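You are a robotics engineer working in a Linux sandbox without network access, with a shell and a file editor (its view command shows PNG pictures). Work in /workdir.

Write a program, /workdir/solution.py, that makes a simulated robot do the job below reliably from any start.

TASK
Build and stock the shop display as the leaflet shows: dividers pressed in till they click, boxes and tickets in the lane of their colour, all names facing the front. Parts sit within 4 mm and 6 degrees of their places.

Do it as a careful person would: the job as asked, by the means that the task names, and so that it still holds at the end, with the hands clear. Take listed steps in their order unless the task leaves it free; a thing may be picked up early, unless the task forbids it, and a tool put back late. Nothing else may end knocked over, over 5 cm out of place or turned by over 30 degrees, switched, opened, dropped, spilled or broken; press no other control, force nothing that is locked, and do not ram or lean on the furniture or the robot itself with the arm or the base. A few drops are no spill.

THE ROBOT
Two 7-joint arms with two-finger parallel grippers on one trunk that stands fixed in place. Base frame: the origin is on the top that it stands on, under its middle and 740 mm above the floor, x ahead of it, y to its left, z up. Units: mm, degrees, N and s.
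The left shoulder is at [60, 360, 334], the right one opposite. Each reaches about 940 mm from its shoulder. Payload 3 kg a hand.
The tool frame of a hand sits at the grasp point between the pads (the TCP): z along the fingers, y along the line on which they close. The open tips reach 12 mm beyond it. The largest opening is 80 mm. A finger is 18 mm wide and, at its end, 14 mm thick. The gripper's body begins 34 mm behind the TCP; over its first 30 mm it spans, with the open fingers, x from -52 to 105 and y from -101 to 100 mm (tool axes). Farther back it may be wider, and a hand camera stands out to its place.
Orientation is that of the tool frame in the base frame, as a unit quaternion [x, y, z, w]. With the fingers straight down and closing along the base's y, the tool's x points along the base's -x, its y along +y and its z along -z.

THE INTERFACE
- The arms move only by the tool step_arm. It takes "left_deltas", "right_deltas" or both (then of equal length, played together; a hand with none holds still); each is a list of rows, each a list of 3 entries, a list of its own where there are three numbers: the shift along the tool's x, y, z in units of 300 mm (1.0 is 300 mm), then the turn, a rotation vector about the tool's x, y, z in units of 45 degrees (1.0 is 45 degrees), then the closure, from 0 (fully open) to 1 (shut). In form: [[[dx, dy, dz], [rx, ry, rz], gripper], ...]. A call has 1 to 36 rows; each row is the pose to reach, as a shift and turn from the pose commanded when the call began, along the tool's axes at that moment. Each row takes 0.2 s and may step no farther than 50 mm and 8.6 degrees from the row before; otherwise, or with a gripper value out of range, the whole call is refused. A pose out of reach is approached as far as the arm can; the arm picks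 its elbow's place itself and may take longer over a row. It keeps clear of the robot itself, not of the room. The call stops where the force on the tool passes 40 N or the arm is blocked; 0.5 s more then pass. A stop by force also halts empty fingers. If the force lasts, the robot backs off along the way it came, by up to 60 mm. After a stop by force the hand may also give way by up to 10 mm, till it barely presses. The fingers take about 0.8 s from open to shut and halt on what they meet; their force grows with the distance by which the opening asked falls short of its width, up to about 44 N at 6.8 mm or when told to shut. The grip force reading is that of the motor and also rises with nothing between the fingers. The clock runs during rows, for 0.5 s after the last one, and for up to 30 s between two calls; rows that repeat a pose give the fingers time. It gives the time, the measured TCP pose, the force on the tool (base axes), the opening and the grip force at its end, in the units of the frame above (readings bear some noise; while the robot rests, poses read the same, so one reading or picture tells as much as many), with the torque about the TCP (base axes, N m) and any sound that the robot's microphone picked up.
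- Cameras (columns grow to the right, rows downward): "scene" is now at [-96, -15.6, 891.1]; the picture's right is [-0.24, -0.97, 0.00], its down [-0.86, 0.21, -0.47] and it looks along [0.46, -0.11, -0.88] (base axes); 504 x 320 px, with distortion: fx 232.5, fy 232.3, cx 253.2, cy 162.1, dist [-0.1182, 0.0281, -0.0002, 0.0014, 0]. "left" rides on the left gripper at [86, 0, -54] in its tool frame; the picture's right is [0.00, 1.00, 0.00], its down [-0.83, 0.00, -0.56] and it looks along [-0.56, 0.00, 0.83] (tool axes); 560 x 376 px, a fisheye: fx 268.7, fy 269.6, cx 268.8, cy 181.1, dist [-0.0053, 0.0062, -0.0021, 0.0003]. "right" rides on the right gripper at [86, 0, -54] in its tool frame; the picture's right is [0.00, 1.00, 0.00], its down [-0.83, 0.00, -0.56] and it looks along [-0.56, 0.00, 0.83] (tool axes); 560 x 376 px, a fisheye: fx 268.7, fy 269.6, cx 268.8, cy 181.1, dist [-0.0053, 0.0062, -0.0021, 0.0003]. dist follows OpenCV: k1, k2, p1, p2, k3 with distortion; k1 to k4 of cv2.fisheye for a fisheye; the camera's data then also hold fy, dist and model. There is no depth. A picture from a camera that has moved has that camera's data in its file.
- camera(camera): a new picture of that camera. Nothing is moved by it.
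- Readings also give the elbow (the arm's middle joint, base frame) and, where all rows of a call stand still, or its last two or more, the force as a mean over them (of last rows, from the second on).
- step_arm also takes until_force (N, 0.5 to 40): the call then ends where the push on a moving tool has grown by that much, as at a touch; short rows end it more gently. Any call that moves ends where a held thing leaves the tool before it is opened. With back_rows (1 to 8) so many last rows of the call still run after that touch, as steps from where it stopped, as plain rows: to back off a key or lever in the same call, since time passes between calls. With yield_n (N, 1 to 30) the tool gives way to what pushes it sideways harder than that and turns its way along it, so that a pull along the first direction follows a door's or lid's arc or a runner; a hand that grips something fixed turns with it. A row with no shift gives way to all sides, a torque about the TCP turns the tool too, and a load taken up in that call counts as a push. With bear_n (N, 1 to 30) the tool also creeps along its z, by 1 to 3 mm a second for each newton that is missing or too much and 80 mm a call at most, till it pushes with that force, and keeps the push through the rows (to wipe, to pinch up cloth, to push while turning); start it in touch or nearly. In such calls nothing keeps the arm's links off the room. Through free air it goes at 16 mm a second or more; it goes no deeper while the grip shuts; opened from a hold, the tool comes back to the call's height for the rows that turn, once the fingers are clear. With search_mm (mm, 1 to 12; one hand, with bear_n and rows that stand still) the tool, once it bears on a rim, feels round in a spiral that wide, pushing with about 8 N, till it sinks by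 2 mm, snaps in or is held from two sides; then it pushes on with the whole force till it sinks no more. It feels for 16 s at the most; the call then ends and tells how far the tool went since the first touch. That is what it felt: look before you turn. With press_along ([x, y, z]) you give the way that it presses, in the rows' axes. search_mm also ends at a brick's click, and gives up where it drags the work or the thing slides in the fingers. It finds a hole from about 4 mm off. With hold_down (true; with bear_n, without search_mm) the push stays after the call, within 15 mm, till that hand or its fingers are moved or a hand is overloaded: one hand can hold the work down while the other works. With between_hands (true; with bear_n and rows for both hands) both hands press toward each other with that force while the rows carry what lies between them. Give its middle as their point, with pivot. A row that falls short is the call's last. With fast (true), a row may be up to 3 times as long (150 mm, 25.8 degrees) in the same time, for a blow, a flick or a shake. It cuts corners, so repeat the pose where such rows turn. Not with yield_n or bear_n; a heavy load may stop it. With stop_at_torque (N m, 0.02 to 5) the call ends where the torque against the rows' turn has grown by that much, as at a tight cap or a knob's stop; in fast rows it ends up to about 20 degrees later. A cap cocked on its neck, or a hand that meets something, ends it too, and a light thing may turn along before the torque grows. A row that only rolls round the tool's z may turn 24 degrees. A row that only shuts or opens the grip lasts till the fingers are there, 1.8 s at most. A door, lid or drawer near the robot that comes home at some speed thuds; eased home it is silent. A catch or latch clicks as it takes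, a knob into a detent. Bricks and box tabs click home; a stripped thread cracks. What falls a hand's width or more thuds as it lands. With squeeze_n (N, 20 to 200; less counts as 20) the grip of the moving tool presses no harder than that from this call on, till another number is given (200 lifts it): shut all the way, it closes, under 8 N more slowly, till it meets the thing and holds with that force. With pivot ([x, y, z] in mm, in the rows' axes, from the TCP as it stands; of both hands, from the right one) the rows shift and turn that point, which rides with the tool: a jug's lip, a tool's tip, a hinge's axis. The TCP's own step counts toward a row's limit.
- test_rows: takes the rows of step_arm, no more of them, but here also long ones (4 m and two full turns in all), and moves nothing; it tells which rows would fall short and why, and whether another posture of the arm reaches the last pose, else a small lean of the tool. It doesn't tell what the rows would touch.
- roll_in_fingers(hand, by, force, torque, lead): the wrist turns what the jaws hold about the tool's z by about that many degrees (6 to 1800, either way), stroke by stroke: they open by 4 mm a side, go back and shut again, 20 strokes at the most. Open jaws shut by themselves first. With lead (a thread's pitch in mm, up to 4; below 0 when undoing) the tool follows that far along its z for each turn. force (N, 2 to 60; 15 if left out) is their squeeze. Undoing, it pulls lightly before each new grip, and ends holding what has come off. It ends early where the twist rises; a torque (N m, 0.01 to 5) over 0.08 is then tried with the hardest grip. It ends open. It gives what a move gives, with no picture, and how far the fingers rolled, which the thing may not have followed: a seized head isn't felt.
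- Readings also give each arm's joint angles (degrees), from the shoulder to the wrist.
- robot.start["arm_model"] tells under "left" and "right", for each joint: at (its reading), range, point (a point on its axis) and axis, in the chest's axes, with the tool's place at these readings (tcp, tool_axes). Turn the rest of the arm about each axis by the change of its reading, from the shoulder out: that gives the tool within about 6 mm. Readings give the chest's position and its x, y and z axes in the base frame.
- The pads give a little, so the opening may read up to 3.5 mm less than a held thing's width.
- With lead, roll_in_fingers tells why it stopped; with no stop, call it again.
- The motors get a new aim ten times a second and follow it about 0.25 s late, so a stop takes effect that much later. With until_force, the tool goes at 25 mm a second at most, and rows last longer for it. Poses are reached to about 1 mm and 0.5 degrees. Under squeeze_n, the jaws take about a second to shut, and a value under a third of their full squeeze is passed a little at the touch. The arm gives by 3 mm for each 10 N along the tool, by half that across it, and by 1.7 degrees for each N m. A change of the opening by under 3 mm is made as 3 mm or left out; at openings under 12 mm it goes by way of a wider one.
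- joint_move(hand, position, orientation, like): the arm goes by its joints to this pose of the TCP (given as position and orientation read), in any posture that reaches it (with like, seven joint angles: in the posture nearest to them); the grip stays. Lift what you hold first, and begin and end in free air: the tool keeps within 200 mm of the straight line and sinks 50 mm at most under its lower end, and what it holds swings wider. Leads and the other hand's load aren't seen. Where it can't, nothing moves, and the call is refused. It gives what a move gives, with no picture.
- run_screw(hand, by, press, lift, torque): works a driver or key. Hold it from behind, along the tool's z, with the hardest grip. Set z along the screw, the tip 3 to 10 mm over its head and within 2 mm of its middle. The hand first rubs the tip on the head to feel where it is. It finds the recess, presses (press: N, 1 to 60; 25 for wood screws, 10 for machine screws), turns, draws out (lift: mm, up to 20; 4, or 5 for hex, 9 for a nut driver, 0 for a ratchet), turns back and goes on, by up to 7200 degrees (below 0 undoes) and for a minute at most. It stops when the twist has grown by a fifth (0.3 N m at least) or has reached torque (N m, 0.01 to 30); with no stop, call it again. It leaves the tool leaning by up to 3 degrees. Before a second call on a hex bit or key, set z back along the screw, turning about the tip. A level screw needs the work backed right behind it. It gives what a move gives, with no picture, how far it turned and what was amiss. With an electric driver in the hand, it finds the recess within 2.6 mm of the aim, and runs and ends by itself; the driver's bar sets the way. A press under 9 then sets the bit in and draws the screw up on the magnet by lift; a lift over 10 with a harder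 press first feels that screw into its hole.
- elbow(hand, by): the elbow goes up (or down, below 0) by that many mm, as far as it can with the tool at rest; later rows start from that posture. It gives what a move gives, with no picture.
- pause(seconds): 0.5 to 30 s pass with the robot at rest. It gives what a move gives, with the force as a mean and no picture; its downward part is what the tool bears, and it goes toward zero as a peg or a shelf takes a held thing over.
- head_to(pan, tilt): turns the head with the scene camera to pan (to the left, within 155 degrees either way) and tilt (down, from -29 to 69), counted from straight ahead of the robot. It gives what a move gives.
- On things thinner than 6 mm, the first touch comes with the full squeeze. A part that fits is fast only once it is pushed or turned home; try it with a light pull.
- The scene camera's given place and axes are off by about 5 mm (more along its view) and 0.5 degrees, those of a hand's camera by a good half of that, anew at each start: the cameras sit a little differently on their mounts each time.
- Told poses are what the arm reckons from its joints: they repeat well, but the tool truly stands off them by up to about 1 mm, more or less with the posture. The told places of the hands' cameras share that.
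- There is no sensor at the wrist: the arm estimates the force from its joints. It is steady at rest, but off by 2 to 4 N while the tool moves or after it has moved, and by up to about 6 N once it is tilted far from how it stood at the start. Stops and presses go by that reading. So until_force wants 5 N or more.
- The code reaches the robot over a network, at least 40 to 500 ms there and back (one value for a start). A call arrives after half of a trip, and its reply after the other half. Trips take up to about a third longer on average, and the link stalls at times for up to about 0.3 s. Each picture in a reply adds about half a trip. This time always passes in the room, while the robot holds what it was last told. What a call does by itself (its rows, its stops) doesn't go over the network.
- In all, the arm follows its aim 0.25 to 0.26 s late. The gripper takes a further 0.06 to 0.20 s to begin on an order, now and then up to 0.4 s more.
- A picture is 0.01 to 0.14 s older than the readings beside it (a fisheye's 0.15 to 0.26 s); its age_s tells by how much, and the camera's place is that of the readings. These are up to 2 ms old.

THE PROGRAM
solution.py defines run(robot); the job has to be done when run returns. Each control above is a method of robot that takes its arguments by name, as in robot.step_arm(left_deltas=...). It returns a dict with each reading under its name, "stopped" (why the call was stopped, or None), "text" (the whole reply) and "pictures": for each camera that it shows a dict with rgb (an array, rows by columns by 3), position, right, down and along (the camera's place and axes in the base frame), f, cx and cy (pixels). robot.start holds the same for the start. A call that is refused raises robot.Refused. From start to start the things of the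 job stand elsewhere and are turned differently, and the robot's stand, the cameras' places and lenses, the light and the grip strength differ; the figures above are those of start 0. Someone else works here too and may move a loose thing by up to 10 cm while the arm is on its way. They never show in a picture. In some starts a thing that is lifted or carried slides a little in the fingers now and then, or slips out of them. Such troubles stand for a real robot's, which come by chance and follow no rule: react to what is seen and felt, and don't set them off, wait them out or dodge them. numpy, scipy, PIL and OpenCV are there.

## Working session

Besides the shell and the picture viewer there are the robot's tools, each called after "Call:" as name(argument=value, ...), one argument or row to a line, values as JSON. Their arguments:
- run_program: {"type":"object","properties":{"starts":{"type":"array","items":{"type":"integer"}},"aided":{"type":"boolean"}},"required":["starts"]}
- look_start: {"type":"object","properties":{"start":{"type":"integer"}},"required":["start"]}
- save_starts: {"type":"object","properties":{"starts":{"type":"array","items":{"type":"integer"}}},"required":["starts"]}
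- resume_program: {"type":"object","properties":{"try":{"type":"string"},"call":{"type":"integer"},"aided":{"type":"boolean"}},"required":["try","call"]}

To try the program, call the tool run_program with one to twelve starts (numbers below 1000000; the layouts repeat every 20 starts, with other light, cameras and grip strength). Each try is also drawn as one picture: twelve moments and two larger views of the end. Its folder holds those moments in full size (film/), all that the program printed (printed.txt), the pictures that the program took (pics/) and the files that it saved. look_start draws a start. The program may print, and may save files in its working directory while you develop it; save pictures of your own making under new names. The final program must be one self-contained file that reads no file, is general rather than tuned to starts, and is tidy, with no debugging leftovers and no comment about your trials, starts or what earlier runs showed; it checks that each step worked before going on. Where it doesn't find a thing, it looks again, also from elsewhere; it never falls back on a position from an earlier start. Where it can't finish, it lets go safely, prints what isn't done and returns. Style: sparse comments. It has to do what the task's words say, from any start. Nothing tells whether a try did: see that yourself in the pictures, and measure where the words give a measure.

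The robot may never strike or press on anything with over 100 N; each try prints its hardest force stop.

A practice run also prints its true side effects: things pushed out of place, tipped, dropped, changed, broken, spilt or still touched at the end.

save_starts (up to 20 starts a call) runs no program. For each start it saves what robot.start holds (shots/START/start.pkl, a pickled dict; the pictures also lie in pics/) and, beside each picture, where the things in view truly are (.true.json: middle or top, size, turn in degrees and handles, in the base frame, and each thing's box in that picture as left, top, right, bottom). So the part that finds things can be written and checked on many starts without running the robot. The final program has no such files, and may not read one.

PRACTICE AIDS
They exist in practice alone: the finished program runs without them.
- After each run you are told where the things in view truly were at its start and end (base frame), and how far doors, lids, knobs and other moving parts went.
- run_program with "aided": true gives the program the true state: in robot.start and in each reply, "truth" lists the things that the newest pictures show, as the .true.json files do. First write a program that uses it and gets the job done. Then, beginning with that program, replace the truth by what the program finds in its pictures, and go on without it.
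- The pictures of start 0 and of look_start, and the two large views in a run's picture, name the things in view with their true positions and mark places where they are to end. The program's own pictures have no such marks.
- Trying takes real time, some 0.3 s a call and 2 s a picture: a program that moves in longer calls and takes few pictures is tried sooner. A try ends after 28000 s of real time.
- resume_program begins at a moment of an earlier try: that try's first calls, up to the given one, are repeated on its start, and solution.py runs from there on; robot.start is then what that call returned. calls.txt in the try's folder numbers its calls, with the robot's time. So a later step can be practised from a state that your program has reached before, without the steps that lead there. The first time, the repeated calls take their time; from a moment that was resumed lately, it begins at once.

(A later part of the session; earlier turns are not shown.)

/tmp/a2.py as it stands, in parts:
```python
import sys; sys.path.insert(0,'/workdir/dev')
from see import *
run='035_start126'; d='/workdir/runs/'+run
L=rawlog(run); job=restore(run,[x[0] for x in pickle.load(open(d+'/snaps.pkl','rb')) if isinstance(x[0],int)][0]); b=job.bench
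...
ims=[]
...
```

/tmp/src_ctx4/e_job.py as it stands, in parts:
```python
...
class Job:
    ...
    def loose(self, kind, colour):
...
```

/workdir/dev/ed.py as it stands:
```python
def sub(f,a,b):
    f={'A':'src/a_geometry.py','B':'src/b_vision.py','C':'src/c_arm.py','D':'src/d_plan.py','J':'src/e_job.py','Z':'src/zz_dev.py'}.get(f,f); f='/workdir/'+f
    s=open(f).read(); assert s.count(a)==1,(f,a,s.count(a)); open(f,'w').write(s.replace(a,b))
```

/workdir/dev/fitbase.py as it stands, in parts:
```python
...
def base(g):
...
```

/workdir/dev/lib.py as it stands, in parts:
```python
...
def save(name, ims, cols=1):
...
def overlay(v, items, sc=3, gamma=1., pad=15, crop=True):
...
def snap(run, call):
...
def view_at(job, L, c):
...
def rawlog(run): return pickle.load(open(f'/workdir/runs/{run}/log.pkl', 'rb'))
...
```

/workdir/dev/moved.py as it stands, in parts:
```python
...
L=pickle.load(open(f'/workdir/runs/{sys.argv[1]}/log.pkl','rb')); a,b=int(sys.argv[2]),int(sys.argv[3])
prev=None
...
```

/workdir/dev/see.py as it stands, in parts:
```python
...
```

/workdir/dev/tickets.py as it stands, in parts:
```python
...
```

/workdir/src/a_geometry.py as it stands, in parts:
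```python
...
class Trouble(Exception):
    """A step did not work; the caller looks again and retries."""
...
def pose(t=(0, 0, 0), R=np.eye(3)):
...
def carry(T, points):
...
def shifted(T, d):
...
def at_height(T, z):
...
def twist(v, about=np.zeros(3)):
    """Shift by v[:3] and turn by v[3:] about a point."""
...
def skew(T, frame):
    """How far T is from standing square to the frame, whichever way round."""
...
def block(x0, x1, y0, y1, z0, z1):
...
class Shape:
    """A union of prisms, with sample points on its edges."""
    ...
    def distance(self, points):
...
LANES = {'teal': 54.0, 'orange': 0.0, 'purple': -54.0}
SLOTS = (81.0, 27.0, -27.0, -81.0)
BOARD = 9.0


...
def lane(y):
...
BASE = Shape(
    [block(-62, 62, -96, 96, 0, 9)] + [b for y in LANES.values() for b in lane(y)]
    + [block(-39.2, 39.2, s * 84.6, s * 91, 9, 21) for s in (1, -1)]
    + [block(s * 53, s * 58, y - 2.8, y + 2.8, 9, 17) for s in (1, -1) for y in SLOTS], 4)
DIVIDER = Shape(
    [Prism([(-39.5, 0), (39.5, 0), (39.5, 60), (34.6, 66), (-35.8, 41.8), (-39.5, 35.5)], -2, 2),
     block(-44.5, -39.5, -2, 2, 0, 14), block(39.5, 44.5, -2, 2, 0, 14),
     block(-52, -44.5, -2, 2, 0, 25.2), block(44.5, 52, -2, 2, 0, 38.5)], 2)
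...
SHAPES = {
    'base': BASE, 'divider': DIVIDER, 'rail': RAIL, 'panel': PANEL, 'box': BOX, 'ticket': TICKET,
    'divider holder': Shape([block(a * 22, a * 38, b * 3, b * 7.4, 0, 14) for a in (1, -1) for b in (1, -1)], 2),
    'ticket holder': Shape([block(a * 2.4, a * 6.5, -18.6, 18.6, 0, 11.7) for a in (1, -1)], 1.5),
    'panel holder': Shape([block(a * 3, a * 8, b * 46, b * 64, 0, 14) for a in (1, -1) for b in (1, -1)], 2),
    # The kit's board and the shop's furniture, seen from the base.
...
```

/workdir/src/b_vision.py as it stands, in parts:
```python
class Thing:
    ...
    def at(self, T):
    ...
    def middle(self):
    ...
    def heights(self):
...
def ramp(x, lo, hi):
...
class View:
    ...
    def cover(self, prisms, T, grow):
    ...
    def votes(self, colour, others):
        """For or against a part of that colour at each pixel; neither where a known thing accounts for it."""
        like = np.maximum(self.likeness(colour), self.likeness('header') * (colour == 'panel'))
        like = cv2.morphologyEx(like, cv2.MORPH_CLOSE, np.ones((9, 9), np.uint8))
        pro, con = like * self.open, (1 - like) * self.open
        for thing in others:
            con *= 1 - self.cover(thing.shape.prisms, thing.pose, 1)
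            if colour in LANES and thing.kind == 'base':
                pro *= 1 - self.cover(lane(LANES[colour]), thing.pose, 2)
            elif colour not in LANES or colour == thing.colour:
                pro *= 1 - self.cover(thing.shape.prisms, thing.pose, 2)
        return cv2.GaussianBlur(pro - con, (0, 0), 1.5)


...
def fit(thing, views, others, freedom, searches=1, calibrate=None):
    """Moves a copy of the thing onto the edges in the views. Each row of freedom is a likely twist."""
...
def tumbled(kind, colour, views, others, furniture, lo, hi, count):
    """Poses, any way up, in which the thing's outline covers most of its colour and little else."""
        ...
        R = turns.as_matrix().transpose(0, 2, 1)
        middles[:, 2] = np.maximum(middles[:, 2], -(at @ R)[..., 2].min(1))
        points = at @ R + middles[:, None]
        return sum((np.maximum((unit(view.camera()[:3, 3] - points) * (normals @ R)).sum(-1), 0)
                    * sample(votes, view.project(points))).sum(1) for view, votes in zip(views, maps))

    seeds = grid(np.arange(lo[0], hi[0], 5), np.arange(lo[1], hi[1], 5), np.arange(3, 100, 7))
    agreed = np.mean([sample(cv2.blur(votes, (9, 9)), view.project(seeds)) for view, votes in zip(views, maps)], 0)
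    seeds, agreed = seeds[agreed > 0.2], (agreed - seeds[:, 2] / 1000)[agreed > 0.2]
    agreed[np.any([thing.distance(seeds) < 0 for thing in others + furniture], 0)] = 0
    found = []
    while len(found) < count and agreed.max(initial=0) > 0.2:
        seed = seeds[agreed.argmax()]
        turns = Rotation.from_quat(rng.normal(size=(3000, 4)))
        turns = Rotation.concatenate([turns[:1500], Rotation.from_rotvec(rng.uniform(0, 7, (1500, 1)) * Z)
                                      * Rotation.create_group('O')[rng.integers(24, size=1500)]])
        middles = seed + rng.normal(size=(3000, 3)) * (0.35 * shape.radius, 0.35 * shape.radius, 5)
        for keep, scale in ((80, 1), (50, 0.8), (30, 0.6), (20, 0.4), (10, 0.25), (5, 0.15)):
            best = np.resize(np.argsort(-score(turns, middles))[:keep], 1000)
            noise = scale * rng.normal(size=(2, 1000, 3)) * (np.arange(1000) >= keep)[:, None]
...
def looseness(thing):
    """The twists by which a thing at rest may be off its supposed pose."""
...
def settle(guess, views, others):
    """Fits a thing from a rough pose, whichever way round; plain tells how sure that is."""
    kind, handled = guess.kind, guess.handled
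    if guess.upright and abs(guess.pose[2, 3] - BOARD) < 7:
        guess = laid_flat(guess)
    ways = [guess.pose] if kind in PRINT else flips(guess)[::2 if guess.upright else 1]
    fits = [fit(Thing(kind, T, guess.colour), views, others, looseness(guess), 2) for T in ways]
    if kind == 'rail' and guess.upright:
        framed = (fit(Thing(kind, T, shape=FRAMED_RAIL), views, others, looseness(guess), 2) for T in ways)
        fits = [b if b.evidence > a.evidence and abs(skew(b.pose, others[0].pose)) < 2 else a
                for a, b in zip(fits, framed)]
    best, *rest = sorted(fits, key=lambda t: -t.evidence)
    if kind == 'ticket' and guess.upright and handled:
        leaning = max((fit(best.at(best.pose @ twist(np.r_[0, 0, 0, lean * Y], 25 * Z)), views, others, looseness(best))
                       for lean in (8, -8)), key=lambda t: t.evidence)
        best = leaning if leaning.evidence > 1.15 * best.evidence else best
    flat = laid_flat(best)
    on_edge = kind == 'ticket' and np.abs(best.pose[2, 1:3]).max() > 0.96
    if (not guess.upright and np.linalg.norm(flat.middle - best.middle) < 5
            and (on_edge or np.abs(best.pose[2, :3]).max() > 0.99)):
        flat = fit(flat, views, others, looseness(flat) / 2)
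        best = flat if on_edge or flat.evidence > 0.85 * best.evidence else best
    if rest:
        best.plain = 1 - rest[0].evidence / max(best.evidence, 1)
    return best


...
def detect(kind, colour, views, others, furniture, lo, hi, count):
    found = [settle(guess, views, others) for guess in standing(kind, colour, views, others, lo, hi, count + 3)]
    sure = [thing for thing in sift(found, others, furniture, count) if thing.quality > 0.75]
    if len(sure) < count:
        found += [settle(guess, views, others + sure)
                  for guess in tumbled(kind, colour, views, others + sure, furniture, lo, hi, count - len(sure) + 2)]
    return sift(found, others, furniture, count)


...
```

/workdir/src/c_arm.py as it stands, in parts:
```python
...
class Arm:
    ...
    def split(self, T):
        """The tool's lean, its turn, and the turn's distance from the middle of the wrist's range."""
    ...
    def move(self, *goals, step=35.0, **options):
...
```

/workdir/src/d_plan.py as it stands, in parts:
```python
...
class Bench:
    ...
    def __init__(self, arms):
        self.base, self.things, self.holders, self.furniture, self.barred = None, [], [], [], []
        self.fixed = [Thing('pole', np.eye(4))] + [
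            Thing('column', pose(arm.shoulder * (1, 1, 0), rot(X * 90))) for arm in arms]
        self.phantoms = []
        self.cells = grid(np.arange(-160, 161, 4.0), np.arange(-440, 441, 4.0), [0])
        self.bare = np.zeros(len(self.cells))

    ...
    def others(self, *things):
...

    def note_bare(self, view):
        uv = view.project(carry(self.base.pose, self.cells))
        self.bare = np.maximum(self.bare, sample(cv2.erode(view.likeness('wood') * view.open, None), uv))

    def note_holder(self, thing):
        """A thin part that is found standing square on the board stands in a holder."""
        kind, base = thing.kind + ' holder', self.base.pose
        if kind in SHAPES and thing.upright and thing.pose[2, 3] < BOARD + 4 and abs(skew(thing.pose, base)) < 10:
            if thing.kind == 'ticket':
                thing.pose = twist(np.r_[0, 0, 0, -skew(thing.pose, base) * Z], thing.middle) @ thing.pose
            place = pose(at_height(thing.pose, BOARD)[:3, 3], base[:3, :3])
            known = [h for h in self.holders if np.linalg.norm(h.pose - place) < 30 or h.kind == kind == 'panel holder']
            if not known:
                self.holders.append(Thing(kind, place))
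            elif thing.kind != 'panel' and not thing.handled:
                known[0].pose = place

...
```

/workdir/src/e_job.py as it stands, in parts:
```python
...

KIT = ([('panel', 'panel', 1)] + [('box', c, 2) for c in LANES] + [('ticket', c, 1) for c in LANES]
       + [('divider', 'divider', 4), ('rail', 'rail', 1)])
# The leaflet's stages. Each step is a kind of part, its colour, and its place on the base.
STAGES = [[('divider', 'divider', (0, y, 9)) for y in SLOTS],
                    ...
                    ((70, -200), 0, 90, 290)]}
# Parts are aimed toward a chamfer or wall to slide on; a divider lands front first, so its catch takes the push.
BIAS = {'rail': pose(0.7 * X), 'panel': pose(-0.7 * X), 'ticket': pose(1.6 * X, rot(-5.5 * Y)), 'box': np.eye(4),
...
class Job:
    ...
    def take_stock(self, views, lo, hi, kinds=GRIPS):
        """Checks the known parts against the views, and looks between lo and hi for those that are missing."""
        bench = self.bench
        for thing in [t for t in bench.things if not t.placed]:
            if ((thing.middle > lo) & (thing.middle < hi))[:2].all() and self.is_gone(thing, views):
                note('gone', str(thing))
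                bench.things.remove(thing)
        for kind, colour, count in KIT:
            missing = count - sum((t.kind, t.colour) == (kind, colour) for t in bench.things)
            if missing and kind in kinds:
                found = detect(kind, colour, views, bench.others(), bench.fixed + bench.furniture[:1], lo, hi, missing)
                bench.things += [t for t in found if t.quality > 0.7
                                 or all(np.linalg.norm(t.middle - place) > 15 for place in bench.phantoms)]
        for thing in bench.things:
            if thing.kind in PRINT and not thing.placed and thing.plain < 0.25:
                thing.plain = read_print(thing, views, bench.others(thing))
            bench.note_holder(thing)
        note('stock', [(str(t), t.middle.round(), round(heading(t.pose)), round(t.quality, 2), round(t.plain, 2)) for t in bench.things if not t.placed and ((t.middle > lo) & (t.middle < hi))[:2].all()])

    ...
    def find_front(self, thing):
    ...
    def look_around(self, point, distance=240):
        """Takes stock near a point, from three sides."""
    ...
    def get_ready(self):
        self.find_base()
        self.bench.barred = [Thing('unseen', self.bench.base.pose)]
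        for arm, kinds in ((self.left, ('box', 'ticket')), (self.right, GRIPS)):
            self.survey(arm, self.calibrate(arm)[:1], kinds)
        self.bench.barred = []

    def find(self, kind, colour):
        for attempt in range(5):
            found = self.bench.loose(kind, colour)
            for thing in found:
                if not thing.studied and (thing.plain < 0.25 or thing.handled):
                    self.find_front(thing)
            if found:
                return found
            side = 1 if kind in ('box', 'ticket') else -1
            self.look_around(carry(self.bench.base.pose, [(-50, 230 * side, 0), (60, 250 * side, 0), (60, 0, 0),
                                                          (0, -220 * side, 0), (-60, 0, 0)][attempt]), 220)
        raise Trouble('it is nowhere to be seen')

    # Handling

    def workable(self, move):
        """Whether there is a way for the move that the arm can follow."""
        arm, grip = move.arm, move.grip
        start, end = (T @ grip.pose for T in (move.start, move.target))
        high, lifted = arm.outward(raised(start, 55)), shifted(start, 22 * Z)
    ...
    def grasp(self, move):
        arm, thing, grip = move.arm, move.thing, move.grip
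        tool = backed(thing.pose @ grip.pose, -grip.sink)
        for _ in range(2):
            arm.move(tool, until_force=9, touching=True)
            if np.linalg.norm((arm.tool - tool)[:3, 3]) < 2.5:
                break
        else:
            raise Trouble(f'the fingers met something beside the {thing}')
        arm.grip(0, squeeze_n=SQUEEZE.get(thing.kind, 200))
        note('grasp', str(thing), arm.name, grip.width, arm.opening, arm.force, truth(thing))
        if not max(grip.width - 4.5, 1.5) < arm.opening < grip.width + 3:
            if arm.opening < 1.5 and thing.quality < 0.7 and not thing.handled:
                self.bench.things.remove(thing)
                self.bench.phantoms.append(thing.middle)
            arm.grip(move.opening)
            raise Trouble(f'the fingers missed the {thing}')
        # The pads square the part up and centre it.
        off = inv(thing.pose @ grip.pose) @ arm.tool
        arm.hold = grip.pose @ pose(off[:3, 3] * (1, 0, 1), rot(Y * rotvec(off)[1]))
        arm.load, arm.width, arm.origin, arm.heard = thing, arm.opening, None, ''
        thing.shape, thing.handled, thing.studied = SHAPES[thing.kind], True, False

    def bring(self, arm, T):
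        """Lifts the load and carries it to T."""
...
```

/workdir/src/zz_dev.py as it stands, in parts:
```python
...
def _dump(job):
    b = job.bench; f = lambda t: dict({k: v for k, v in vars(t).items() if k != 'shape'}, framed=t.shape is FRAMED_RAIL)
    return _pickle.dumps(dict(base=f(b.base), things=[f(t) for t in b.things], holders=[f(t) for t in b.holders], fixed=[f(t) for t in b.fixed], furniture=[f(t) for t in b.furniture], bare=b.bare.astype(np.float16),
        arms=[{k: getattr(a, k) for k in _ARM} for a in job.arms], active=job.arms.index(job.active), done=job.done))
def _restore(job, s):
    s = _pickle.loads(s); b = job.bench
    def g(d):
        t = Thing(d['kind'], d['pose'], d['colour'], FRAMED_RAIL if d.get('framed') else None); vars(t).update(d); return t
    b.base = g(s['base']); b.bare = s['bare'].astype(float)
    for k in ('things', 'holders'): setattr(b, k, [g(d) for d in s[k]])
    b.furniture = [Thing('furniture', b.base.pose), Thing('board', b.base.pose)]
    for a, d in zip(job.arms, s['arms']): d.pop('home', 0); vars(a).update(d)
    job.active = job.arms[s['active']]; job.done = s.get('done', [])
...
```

View /tmp/o.png

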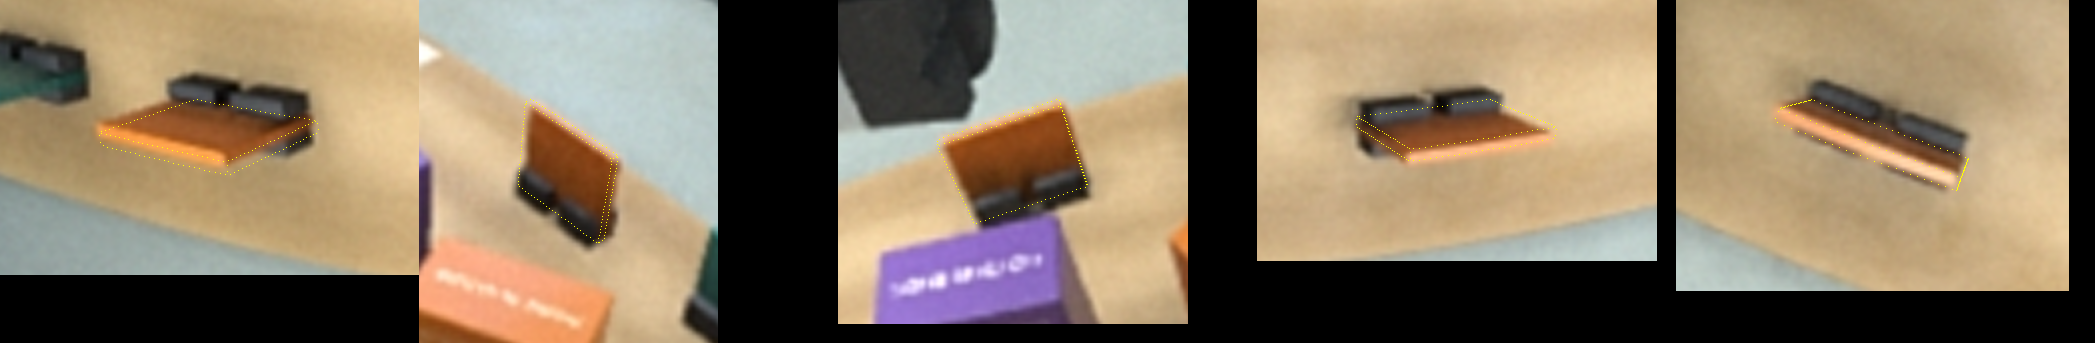

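```bash
cd /workdir && cat > /tmp/e1.py <<'EOF'
import sys; sys.path.insert(0,'/workdir/dev')
from ed import sub
sub('B', """    hit = (np.abs(offset - rates @ x) < 1.0) * ramp(weight / (length + 1e-9), 0, 0.3)
""", """    miss = offset - rates @ x
    # Each view may be off by a pixel or so as a whole.
    for e, k in zip(edges, np.split(np.arange(len(miss)), np.cumsum([len(e.at) for e in edges]))):
        pull = e.normal.T * weight[k] / (1 + miss[k] ** 2 / 2)
        miss[k] -= e.normal @ np.linalg.solve(pull @ e.normal + 2 * np.eye(2), pull @ miss[k]) * (len(edges) > 1)
    hit = (np.abs(miss) < 1.0) * ramp(weight / (length + 1e-9), 0, 0.3)
""")
EOF
python /tmp/e1.py; python /tmp/a2.py;  python dev/tickets.py 035 030_start61 030_start63 034_start101
```

```text
teal [253.0, 170.0, 28.0]
   [539. 160.  28.] [538. 159.  28.] 0.38 0.78 146
   [253. 172.  28.] [254. 172.  28.] 0.5 0.63 200
   [559. 158.  28.] [557. 156.  28.] 0.5 0.52 123
  true [254. 172.  28.] 0.4966589760393259 0.6268632114153377
orange [253.0, 90.0, 28.0]
   [539. 126.  28.] [538. 128.  28.] 0.44 0.83 133
   [253.  92.  28.] [254.  91.  28.] 0.65 0.69 182
   [559. 124.  28.] [557. 121.  28.] 0.53 0.47 109
  true [254.  91.  28.] 0.6485852321405993 0.6892758985305261
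purple [253.0, 250.0, 28.0]
   [255. 250.  28.] [254. 251.  27.] 0.73 0.89 161
   [537.  96.  28.] [542.  96.  28.] 0.56 0.69 116
   [557.  94.  28.] [549.  89.  28.] 0.52 0.44 108
   [253. 270.  28.] [255. 267.  28.] 0.34 0.52 159
  true [255. 251.  28.] 0.6669983361867462 0.8854503952386704
030_start61  [ 0.6  2.5 -0. ] l0 q0.62  [ 1.3  1.6 -0.1] l0 q0.57  [ 1.1  1.9 -0.5] l0 q0.76
030_start63  [-0.3 -0.1 -0.8] l0 q0.54  [ 0.  -1.2 -0.7] l0 q0.54  [-0.6 -0.  -0.8] l0 q0.56
034_start101  [ 0.1 -1.   0.1] l0 q0.73  [ 0.7 -1.9 -0.4] l0 q0.76  [-0.1 -1.2  0.1] l0 q0.79
035_start121  [-0.6 -0.1 -0.1] l0 q0.74  [-0.5 -0.6 -0. ] l0 q0.83  [-0.8 -0.5  0.1] l0 q0.74
035_start124  [ 0.8  1.2 -0.7] l0 q0.62  [ 0.6  0.6 -0.1] l0 q0.69  [ 0.8  1.  -0.4] l0 q0.52
035_start126  [1.4 2.1 0.1] l0 q0.50  [ 1.1  0.9 -0.2] l0 q0.65  [ 0.6  1.  -0.7] l0 q0.73
035_start128  [-0.2  0.2 -0.2] l0 q0.93  [-0.4  0.   0.1] l0 q0.87  [-0.1 -0.5  0.4] l0 q0.82
035_start130  [1.  3.6 0.4] l0 q0.53  [ 0.3  3.7 -0.2] l0 q0.60  [0.9 2.7 0.1] l0 q0.71
035_start135  [0.2 0.3 0.1] l0 q0.70  [-0.1 -0.3 -0.3] l0 q0.76  [ 0.4 -0.   0.3] l0 q0.77
```

```bash
cd /workdir && cat > /tmp/e1.py <<'EOF'
import sys; sys.path.insert(0,'/workdir/dev')
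from ed import sub
sub('B', """        if (thing.quality > 0.5 and all((other.distance(core) < 0).mean() < 0.05 for other in others + kept)
""", """        if (thing.quality > (0.4 if thing.kind == 'ticket' and thing.upright else 0.5)
                and all((other.distance(core) < 0).mean() < 0.05 for other in others + kept)
""")
sub('J', """        arm.move(at_height(arm.aim, thing.heights[0] + 8), until_force=7, touching=True)
""", """        arm.move(at_height(arm.aim, thing.heights[0] + 8), step=2, until_force=6, touching=True)
""")
sub('J', """        arm.move(shifted(arm.aim, way), step=5, bear_n=9, press_along=list(-arm.aim[2, :3]), touching=True)
""", """        arm.move(shifted(arm.aim, way), step=4, bear_n=6, press_along=list(-arm.aim[2, :3]), until_force=12,
                 touching=True)
""")
EOF
python /tmp/e1.py; awk '/DROPPED/{f=1} f' runs/035_start121/notes.txt | grep -v "WIDE\|hold " | cut -c1-250 | head -36;  awk '/STEP \(.ticket/{f=1} f' runs/035_start130/notes.txt | grep "TROUBLE\|plan\|STEP\|DROPP\|stock" | cut -c1-250
```

```text
[93] DROPPED divider [ 268.5 -195.9  149.6]
[93] TROUBLE the held thing left the tool
[107] stock [('panel', array([ 411., -261.,   83.]), 0, 0.69, 0.4), ('divider', array([ 234., -343.,   42.]), 0, 0.79, 1.19), ('divider', array([ 234., -287.,   42.]), 0, 0.7, 0.96), ('divider', array([ 245., -225.,   26.]), 3, 0.74, 0.56)]
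[107] STEP ('divider', 'divider', (0, -27.0, 9)) 1
[112] plan [('divider', 'right', [24.0, 0.0, 53.0], 4, [304.0, -17.0, 17.0])] 10
[115] pick divider right [24.  0. 53.] [-1. 30. -1.] moved [-0.47 -0.45  0.01] [ 0.45 -0.01  0.16] 0.53 101 <err [ 0.9 -0.8  0.2] yaw -0 tilt 0>
[118] grasp divider right 4 4.0 [-1.4  3.3  0.7] <err [ 0.9 -0.8  0.2] yaw -0 tilt 0>
[122] held divider <err [1.  0.3 0.4] yaw -0 tilt 0>
[122] base [-0.48  0.22 -0.28] [-0.18 -0.02  0.08] 0.76 333
[124] lower divider True 1.4 [ 0.4  2.6 -4.9] heard: snap
[127] confirm divider [ 0.5  -0.49  0.02] [-0.17 -0.   -0.11] 0.61 98 <err [ 1.7 -0.6 -1.2] yaw -0 tilt 0> <err [ 1.2 -0.1 -1.3] yaw -0 tilt 0>
[127] STEP ('divider', 'divider', (0, -81.0, 9)) 1
[132] plan [('divider', 'right', [24.0, 0.0, 53.0], 4, [304.0, -71.0, 17.0])] 5
[135] pick divider right [24.  0. 53.] [-0. 30. -0.] moved [-0.4  -0.18  0.04] [-0.8  -0.   -0.24] 0.91 132 <err [ 0.8 -0.6  0.4] yaw -0 tilt 0>
[138] grasp divider right 4 4.0 [-1.9  5.8  1.2] <err [ 0.8 -0.6  0.4] yaw -0 tilt 0>
[142] held divider <err [1.2 0.2 0.9] yaw -0 tilt 0>
[142] base [0.02 0.81 0.41] [-0.18 -0.02  0.04] 0.75 291
[144] lower divider True 0.6 [-1.8  2.   0.1] heard: snap
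[147] confirm divider [ 0.36 -0.48  0.06] [-0.3   0.   -0.39] 0.79 131 <err [ 1.5 -0.6 -1. ] yaw -0 tilt 0> <err [ 1.1 -0.1 -1.1] yaw -0 tilt 0>
[147] STEP ('divider', 'divider', (0, 27.0, 9)) 2
[148] plan [('divider', 'right', [-2.0, 28.0, 47.0], 0, [275.0, -196.0, 12.0])] 4
[151] pick divider right [-2.48 28.32 46.71] [-0. 25. -0.] moved [-0.83  0.45  0.59] [-4.29 -0.85 -1.54] 0.83 127 <err [ 0.6 -0.9 -0.4] yaw 3 tilt 60>
[154] STOP stopped in row 2 (right hand): the force on the tool passed its limit at 40 N (the readings are from after the stop); the commanded pose is now the measured one
[154] drag divider [30.  0.  0.] [ 241.  -220.4   43.1] [0.3 2.  0.3] <err [ 0.6 -3.9  0.6] yaw 3 tilt 84>
[155] STOP stopped in row 3 (right hand): the force on the tool passed its limit at 40 N (the readings are from after the stop); the commanded pose is now the measured one
[155] TROUBLE stopped in row 3 (right hand): the force on the tool passed its limit at 40 N (the readings are from after the stop)
[169] stock [('panel', array([ 411., -261.,   83.]), 0, 0.69, 0.4), ('rail', array([ 326., -369.,   25.]), -167, 0.64, 1.1), ('divider', array([ 245., -225.,   27.]), 3, 0.74, 0.56)]
[169] STEP ('divider', 'divider', (0, 27.0, 9)) 3
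[173] plan [('divider', 'right', [-2.0, 29.0, 50.0], 0, [275.0, -196.0, 10.0])] 11
[176] pick divider right [-1.95 29.42 50.17] [ 0. 25. -0.] moved [ 7.86  3.78 -0.91] [3.18 0.55 1.67] 0.78 117 <err [ 0.4 -0.1  0.7] yaw 2 tilt 64>
[179] pick divider right [-1.95 29.42 50.17] [ 3. 26.  2.] moved [ 0.14 -0.34  0.07] [0.03 0.37 0.28] 0.77 131 <err [ 0.6 -0.4  0.7] yaw 2 tilt 64>
[182] drag divider [30.  0.  0.] [ 250.  -224.3   42.8] [-0.7  2.4  1.4] <err [ 0.6 -2.4  0.7] yaw -86 tilt 89>
[184] dragged [ 280.1 -227.6   99.2] <err [  3.6  -3.4 -13. ] yaw -92 tilt 90>
[193] stock [('panel', array([ 411., -261.,   83.]), 0, 0.69, 0.4), ('rail', array([ 326., -369.,   25.]), -167, 0.64, 1.1), ('divider', array([ 283., -221.,   11.]), -176, 0.74, 0.56)]
[193] STEP ('divider', 'divider', (0, 27.0, 9)) 4
[203] plan [('divider', 'left', [-50.0, 12.0, 12.0], 25, [403.0, 29.0, 153.0]), ('divider', 'right', [24.0, 0.0, 53.0], 4, [304.0, 37.0, 17.0])] 17
[409] STEP ('ticket', 'purple', (-45.7, -54.0, 13)) 1
[409] TROUBLE no hand can get at it
[428] stock [('purple ticket', array([204., 353.,  28.]), 0, 0.55, 0.86), ('teal ticket', array([203., 272.,  29.]), 0, 0.51, 0.85)]
[428] STEP ('ticket', 'teal', (-45.7, 54.0, 13)) 1
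[428] TROUBLE no hand can get at it
[445] stock [('purple ticket', array([204., 353.,  28.]), 0, 0.55, 0.86), ('teal ticket', array([203., 272.,  29.]), 0, 0.51, 0.85), ('orange ticket', array([203., 191.,  28.]), 0, 0.62, 0.89)]
[445] STEP ('ticket', 'orange', (-45.7, 0.0, 13)) 1
[452] plan [('orange ticket', 'right', [-5.0, 0.0, 44.0], 40, [257.0, 10.0, 29.0])] 12
[473] STEP ('ticket', 'teal', (-45.7, 54.0, 13)) 2
[477] plan [('teal ticket', 'right', [0.0, 0.0, 34.0], 40, [203.0, 190.0, 9.0])] 2
[489] DROPPED teal ticket [204.1 210.   93.6]
[489] TROUBLE the held thing left the tool
[508] stock [('purple ticket', array([204., 353.,  28.]), 0, 0.55, 0.86), ('teal ticket', array([203., 212.,  27.]), 0, 0.87, 0.86)]
[508] STEP ('ticket', 'purple', (-45.7, -54.0, 13)) 2
[508] TROUBLE no hand can get at it
[525] stock [('purple ticket', array([204., 353.,  28.]), 0, 0.55, 0.86), ('teal ticket', array([203., 212.,  27.]), 0, 0.87, 0.86)]
[525] STEP ('ticket', 'teal', (-45.7, 54.0, 13)) 3
[534] plan [('teal ticket', 'right', [0.0, 0.0, 34.0], 40, [203.0, 212.0, 9.0])] 13
[548] STEP ('ticket', 'teal', (-45.7, 54.0, 13)) 4
[571] plan [('teal ticket', 'right', [0.0, 0.0, 34.0], 40, [203.0, 211.0, 9.0])] 12
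[585] STEP ('ticket', 'teal', (-45.7, 54.0, 13)) 5
[606] plan [('teal ticket', 'right', [-5.0, 0.0, 44.0], 40, [257.0, 64.0, 29.0])] 11
[627] STEP ('ticket', 'purple', (-45.7, -54.0, 13)) 3
[631] plan [('purple ticket', 'right', [0.0, 0.0, 34.0], 40, [203.0, 211.0, 9.0])] 2
[646] STEP ('ticket', 'purple', (-45.7, -54.0, 13)) 4
[667] plan [('purple ticket', 'right', [-5.0, 0.0, 44.0], 40, [257.0, -44.0, 29.0])] 11
```

```bash
cd /workdir && grep "stock\|TROUBLE\|gone" runs/035_start128/notes.txt | sed -n 3,9p | cut -c1-300; python dev/moved.py 035_start128 60 200 divider | head -20; cat > /tmp/a2.py <<'EOF'
import sys; sys.path.insert(0,'/workdir/dev')
from see import *
run='035_start128'; L=rawlog(run); job=snap(run,82)
cs=[i for i,(n,k,r) in enumerate(L[:83]) if n=='camera'][-3:]
save('/tmp/o.png',[cv2.resize(view_at(job,L,c).rgb,None,fx=1.1,fy=1.1)[::-1,::-1] for c in cs],3)
EOF
python /tmp/a2.py
```

```text
[71] TROUBLE the held thing left the tool
[82] stock [('divider', array([ 286., -232.,   43.]), 0, 0.7, 1.06)]
[195] TROUBLE the divider does not click
[206] stock [('divider', array([353., -72.,  51.]), 0, 0.84, 0.71), ('divider', array([358., -82.,  42.]), 2, 0.52, 0.15)]
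[229] TROUBLE no hand can get at it
[244] stock [('divider', array([353., -72.,  51.]), 0, 0.84, 0.71), ('divider', array([358., -82.,  42.]), 2, 0.52, 0.15)]
[244] TROUBLE no hand can get at it
60 test_rows lane divider [ 283. -175.   42.] -> [ 283. -231.   42.] -90.0 0
60 test_rows lane divider [ 283. -231.   42.] -> [ 283. -287.   42.] -90.0 0
60 test_rows lane divider [ 283. -287.   42.] -> [ 283. -343.   42.] -90.0 0
67 step_arm lane divider [ 283. -175.   42.] -> [ 283. -175.   64.] -89.0 0
69 step_arm lane divider [ 283. -175.   64.] -> [309. -75. 131.] -89.0 0
70 step_arm lane divider [309. -75. 131.] -> [295. -76.  58.] -87.0 21
92 step_arm lane divider [ 283. -231.   42.] -> [ 283. -232.   64.] -89.0 1
94 step_arm lane divider [295. -76.  58.] -> [292. -51.  26.] 172.0 91
94 step_arm lane divider [309. -75. 131.] -> [353.  37.  99.] -89.0 0
97 step_arm lane divider [353.  37.  99.] -> [353.  37.  51.] -90.0 0
112 step_arm lane divider [ 283. -287.   42.] -> [ 283. -288.   64.] -90.0 0
114 step_arm lane divider [353.  37.  99.] -> [353. -17. 100.] -90.0 0
117 step_arm lane divider [353. -17. 100.] -> [353. -17.  51.] -90.0 0
132 step_arm lane divider [ 283. -343.   42.] -> [ 283. -344.   64.] -90.0 1
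134 step_arm lane divider [309. -75. 131.] -> [354. -72. 100.] -90.0 0
137 step_arm lane divider [292. -51.  26.] -> [292. -51.  32.] -180.0 90
137 step_arm lane divider [354. -72. 100.] -> [353. -71.  68.] -90.0 1
142 step_arm lane divider [353. -71.  68.] -> [355. -71.  66.] -90.0 5
143 step_arm lane divider [292. -51.  32.] -> [289. -51.  32.] -54.0 90
145 step_arm lane divider [289. -51.  32.] -> [286. -51.  32.] -12.0 90
```

View /tmp/o.png

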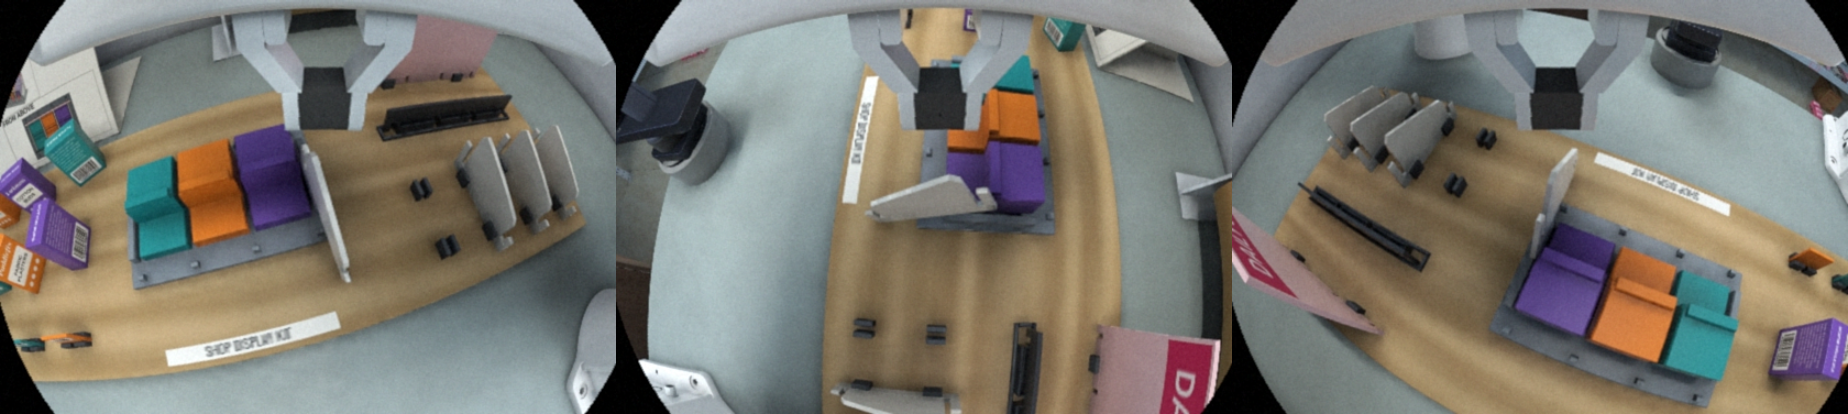

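```bash
cd /workdir && cat > /tmp/a2.py <<'EOF'
import sys; sys.path.insert(0,'/workdir/dev')
from see import *
run='035_start128'; L=rawlog(run); job=snap(run,82); b=job.bench
cs=[i for i,(n,k,r) in enumerate(L[:83]) if n=='camera'][-3:]
views=[view_at(job,L,c) for c in cs]
lo,hi=np.array([333-170,-75-170]),np.array([333+170,-75+170])
T=tumbled('divider','divider',views,b.others(),b.fixed+b.furniture[:1],lo,hi,3)
S=[settle(t,views,b.others()) for t in T]
for t,s in zip(T,S): print(t.middle.round(),s.middle.round(),s.quality,s.inside,s.seen)
ims=[np.clip(128+127*v.votes('divider',b.others()),0,255).astype(np.uint8)[::-1,::-1] for v in views]
ims+=[overlay(v,[(t.shape,t.pose) for t in S],1,crop=False) for v in views] if S else []
save('/tmp/o.png',ims,3)
EOF
python /tmp/a2.py
```

```text
[206.  -3.  22.] [204. -14.  24.] 0.34387300149257355 0.6323676394437999 506.1515109393894
[214. -14.  33.] [214. -13.  35.] 0.3826157665575338 0.6571148063000699 485.9038307628337
[ 248. -246.   68.] [ 257. -245.   63.] 0.2735430920140431 0.6063322659136592 214.76432425339678
```

View /tmp/o.png

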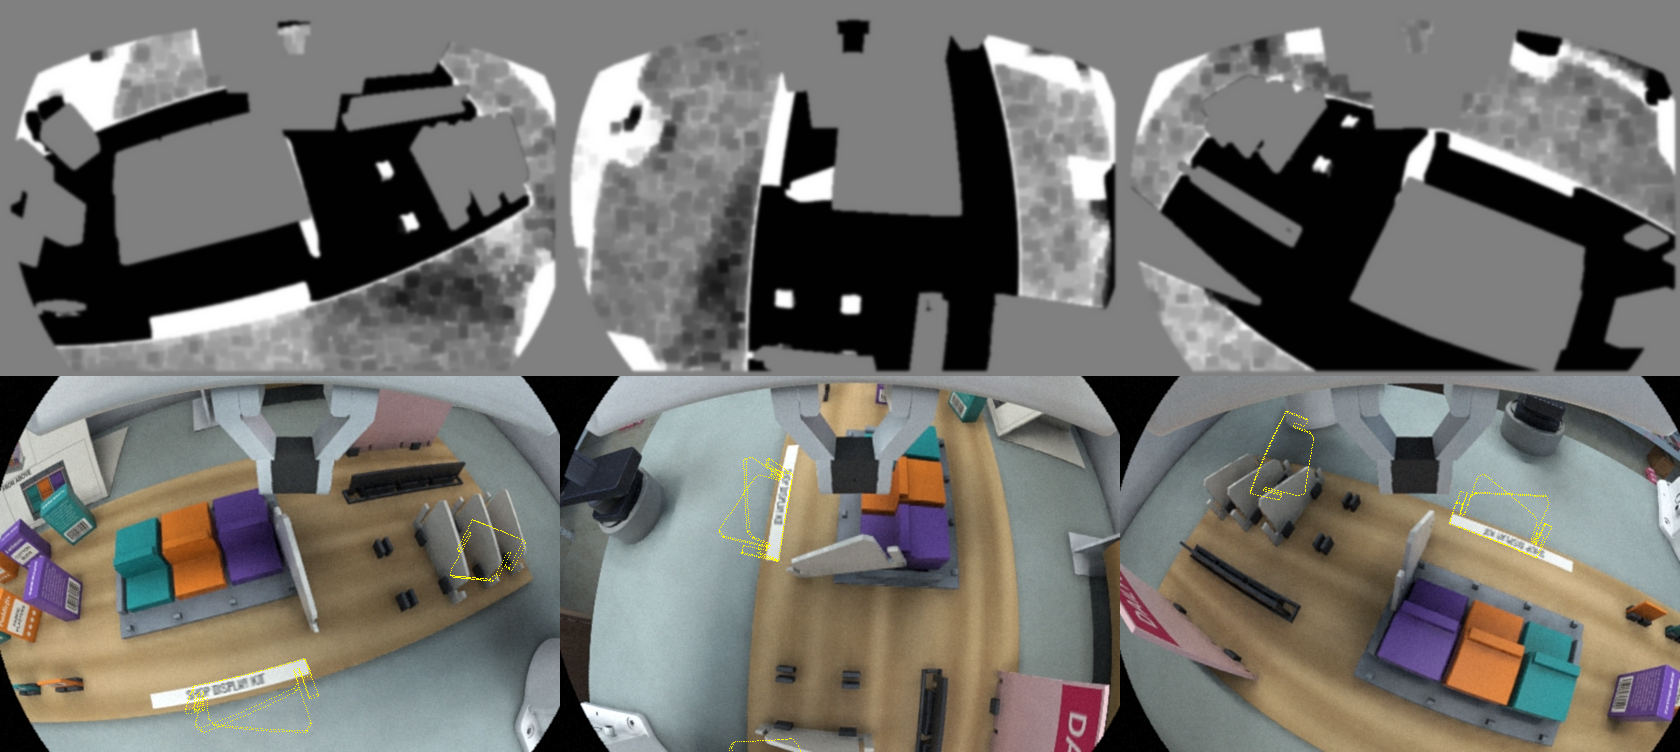

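```bash
cd /workdir && cat > /tmp/e1.py <<'EOF'
import sys; sys.path.insert(0,'/workdir/dev')
from ed import sub
sub('B', """            if colour in LANES and thing.kind == 'base':
                pro *= 1 - self.cover(lane(LANES[colour]), thing.pose, 2)
            elif colour not in LANES or colour == thing.colour:
                pro *= 1 - self.cover(thing.shape.prisms, thing.pose, 2)
""", """            if thing.kind == 'base':
                lanes = {c: self.cover(lane(y), thing.pose, 2) for c, y in LANES.items()}
                plate = self.cover(BASE.prisms, thing.pose, 2) > sum(lanes.values()) * (colour == 'divider')
                pro *= 1 - lanes.get(colour, plate | (self.cover([LABEL], thing.pose, 3) > 0))
            elif colour not in LANES or (colour in LANES and colour == thing.colour):
                pro *= 1 - self.cover(thing.shape.prisms, thing.pose, 2)
""".replace("colour not in LANES or (colour in LANES and colour == thing.colour)", "colour not in LANES or colour == thing.colour"))
sub('A', "DIVIDER = Shape(", "LABEL = block(-133, -113, -82, 82, -1, 0)\nDIVIDER = Shape(")
sub('B', """    seeds, agreed = seeds[agreed > 0.2], (agreed - seeds[:, 2] / 1000)[agreed > 0.2]
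""", """    remote = seeds[:, 2] + np.linalg.norm(seeds[:, :2] - (lo + hi)[:2] / 2, axis=1)
    seeds, agreed = seeds[agreed > 0.2], (agreed / (1 + remote / 400))[agreed > 0.2]
""")
sub('B', "agreed.max(initial=0) > 0.2:", "agreed.max(initial=0) > 0.12:")
sub('B', "count - len(sure) + 2)]", "count - len(sure) + 3)]")
EOF
python /tmp/e1.py; python /tmp/a2.py
```

```text
[313. -65.  45.] [310. -76.  48.] 0.4378377669352213 0.8030662379246027 424.8821957833017
[ 254. -244.   66.] [ 243. -240.   61.] 0.2801499471517834 0.4028245316916175 211.78337665968968
[ 188. -269.   55.] [ 187. -273.   55.] 0.16222881664059038 0.3455367611409823 204.03357159174544
```

View /tmp/o.png

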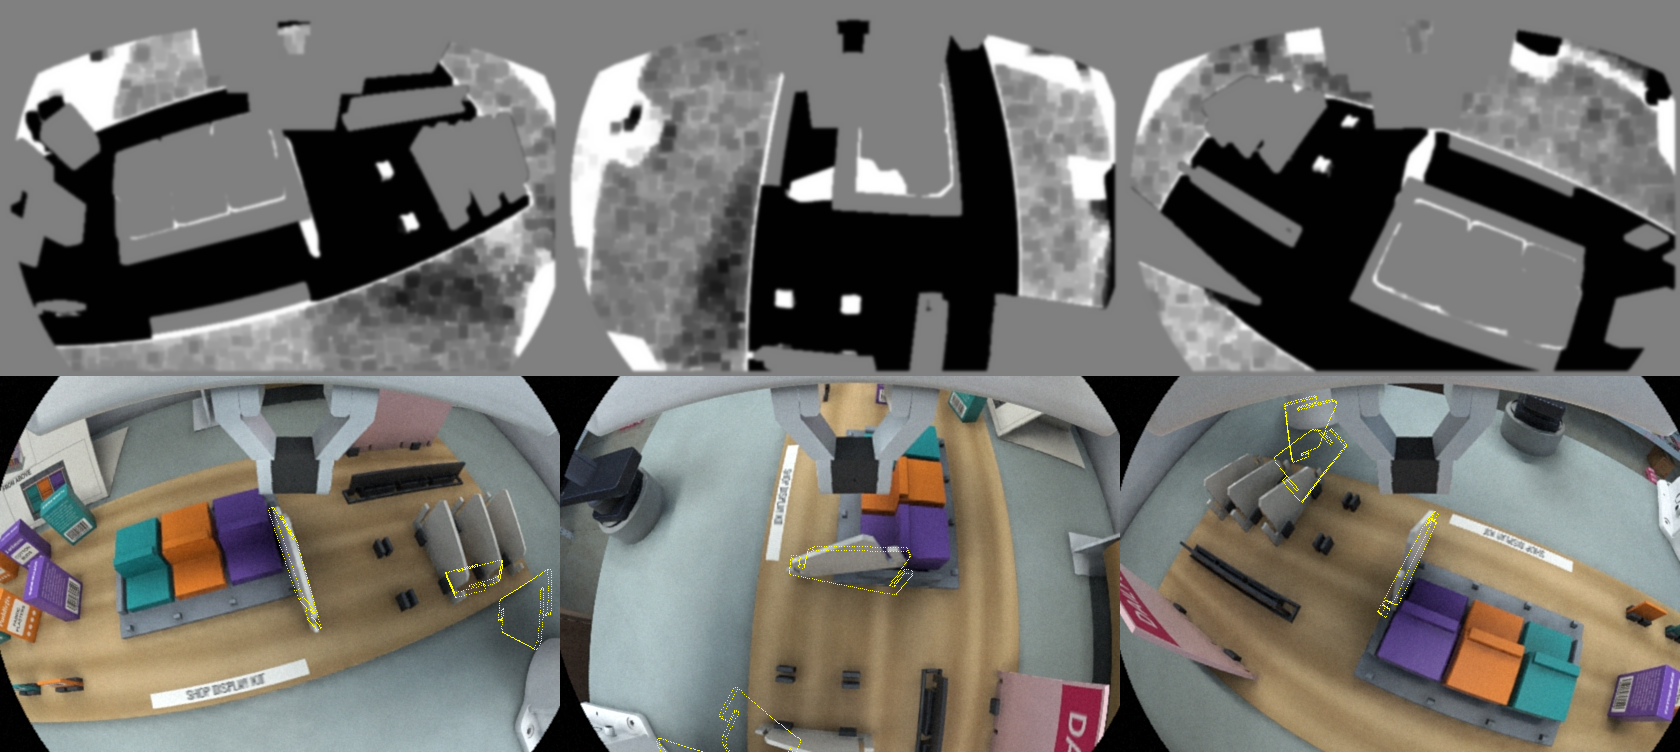

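```bash
cd /workdir && cat > /tmp/e1.py <<'EOF'
import sys; sys.path.insert(0,'/workdir/dev')
from ed import sub
sub('B', """    if kind == 'rail' and guess.upright:
        framed""", """    if kind == 'divider' and not guess.upright and 0.35 < max(t.quality for t in fits) < 0.7:
        # Upside down, its sloping top can pass for its foot.
        fits += [fit(guess.at(T @ twist(np.r_[0, 0, 0, slope * Y], DIVIDER.middle)), views, others, looseness(guess), 3)
                 for T in ways for slope in (19, -19)]
    if kind == 'rail' and guess.upright:
        framed""")
sub('D', """        self.phantoms = []
""", """        self.phantoms, self.touched = [], set()
""")
sub('D', """    def note_bare(self, view):""", """    def missing(self, kind, colour):
        return KIT[kind, colour] - sum((t.kind, t.colour) == (kind, colour) for t in self.things)

    def note_bare(self, view):""")
sub('D', """        if kind in SHAPES and thing.upright and thing.pose[2, 3] < BOARD + 4 and abs(skew(thing.pose, base)) < 10:
""", """        if (kind in SHAPES and not thing.handled and thing.upright and thing.pose[2, 3] < BOARD + 4
                and abs(skew(thing.pose, base)) < 10):
""")
sub('D', "            elif thing.kind != 'panel' and not thing.handled:", "            elif thing.kind != 'panel':")
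sub('J', """KIT = ([('panel', 'panel', 1)] + [('box', c, 2) for c in LANES] + [('ticket', c, 1) for c in LANES]
       + [('divider', 'divider', 4), ('rail', 'rail', 1)])
""", "")
sub('A', "BOARD = 9.0\n", """KIT = {('panel', 'panel'): 1, **{('box', c): 2 for c in LANES}, **{('ticket', c): 1 for c in LANES},
       ('divider', 'divider'): 4, ('rail', 'rail'): 1}
BOARD = 9.0
""")
sub('J', """        for kind, colour, count in KIT:
            missing = count - sum((t.kind, t.colour) == (kind, colour) for t in bench.things)
            if missing and kind in kinds:
                found = detect(kind, colour, views, bench.others(), bench.fixed + bench.furniture[:1], lo, hi, missing)
                bench.things += [t for t in found if t.quality > 0.7
                                 or all(np.linalg.norm(t.middle - place) > 15 for place in bench.phantoms)]
""", """        for part in KIT:
            if bench.missing(*part) and part[0] in kinds:
                furniture = bench.fixed + bench.furniture[:1]
                for thing in detect(*part, views, bench.others(), furniture, lo, hi, bench.missing(*part)):
                    thing.handled = part in bench.touched
                    misses = sum(np.linalg.norm(thing.middle - place) < 15 for place in bench.phantoms)
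                    if misses < (1 if thing.quality < 0.6 else 3):
                        bench.things.append(thing)
""")
sub('J', """        self.bench.barred = []

    def find(self, kind, colour):
        for attempt in range(5):
            found = self.bench.loose(kind, colour)
            for thing in found:
                if not thing.studied and (thing.plain < 0.25 or thing.handled):
                    self.find_front(thing)
            if found:
                return found
            side = 1 if kind in ('box', 'ticket') else -1
            self.look_around(carry(self.bench.base.pose, [(-50, 230 * side, 0), (60, 250 * side, 0), (60, 0, 0),
                                                          (0, -220 * side, 0), (-60, 0, 0)][attempt]), 220)
        raise Trouble('it is nowhere to be seen')
""", """        self.bench.barred = []
        for part in KIT:
            self.search(*part, 2)

    def search(self, kind, colour, count=None):
        \"\"\"Looks over the board, place by place, while such a part is missing.\"\"\"
        side = 1 if kind in ('box', 'ticket') else -1
        for x, y in SEARCH[:count]:
            if self.bench.missing(kind, colour):
                self.look_around(carry(self.bench.base.pose, (x, side * y, 0)), 220)

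    def find(self, kind, colour):
        self.search(kind, colour, 3 if self.bench.loose(kind, colour) else None)
        found = self.bench.loose(kind, colour)
        if not found:
            raise Trouble('it is nowhere to be seen')
        for thing in found:
            if not thing.studied and (thing.plain < 0.25 or thing.handled):
                self.find_front(thing)
        return found
""")
sub('J', "# Parts are aimed toward", "SEARCH = [(-50, 230), (60, 250), (-40, 40), (80, 0), (0, -220), (-180, 120), (0, 380)]\n# Parts are aimed toward")
sub('J', """            if arm.opening < 1.5 and thing.quality < 0.7 and not thing.handled:
""", """            if arm.opening < 1.5:
""")
sub('J', """        thing.shape, thing.handled, thing.studied = SHAPES[thing.kind], True, False
""", """        thing.shape, thing.handled, thing.studied = SHAPES[thing.kind], True, False
        self.bench.touched.add((thing.kind, thing.colour))
""")
sub('Z', "bare=b.bare.astype(np.float16),", "bare=b.bare.astype(np.float16), touched=b.touched,")
sub('Z', "b.bare = s['bare'].astype(float)", "b.bare = s['bare'].astype(float); b.touched = s.get('touched', set())")
EOF
python /tmp/e1.py; python /tmp/a2.py; grep -n "bench.things.remove" src/e_job.py
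```

```text
[313. -65.  45.] [311. -79.  44.] 0.48906303979959537 0.7350454407823717 410.90355246567674
[ 254. -244.   66.] [ 243. -240.   61.] 0.2801499471517834 0.4028245316916175 211.78337665968968
[ 188. -269.   55.] [ 187. -273.   55.] 0.16222881664059038 0.3455367611409823 204.03357159174544
133:                bench.things.remove(thing)
268:                    bench.things.remove(thing)
280:                    bench.things.remove(other)
312:                self.bench.things.remove(thing)
497:            self.bench.things.remove(thing)
566:            self.bench.things.remove(thing)
```

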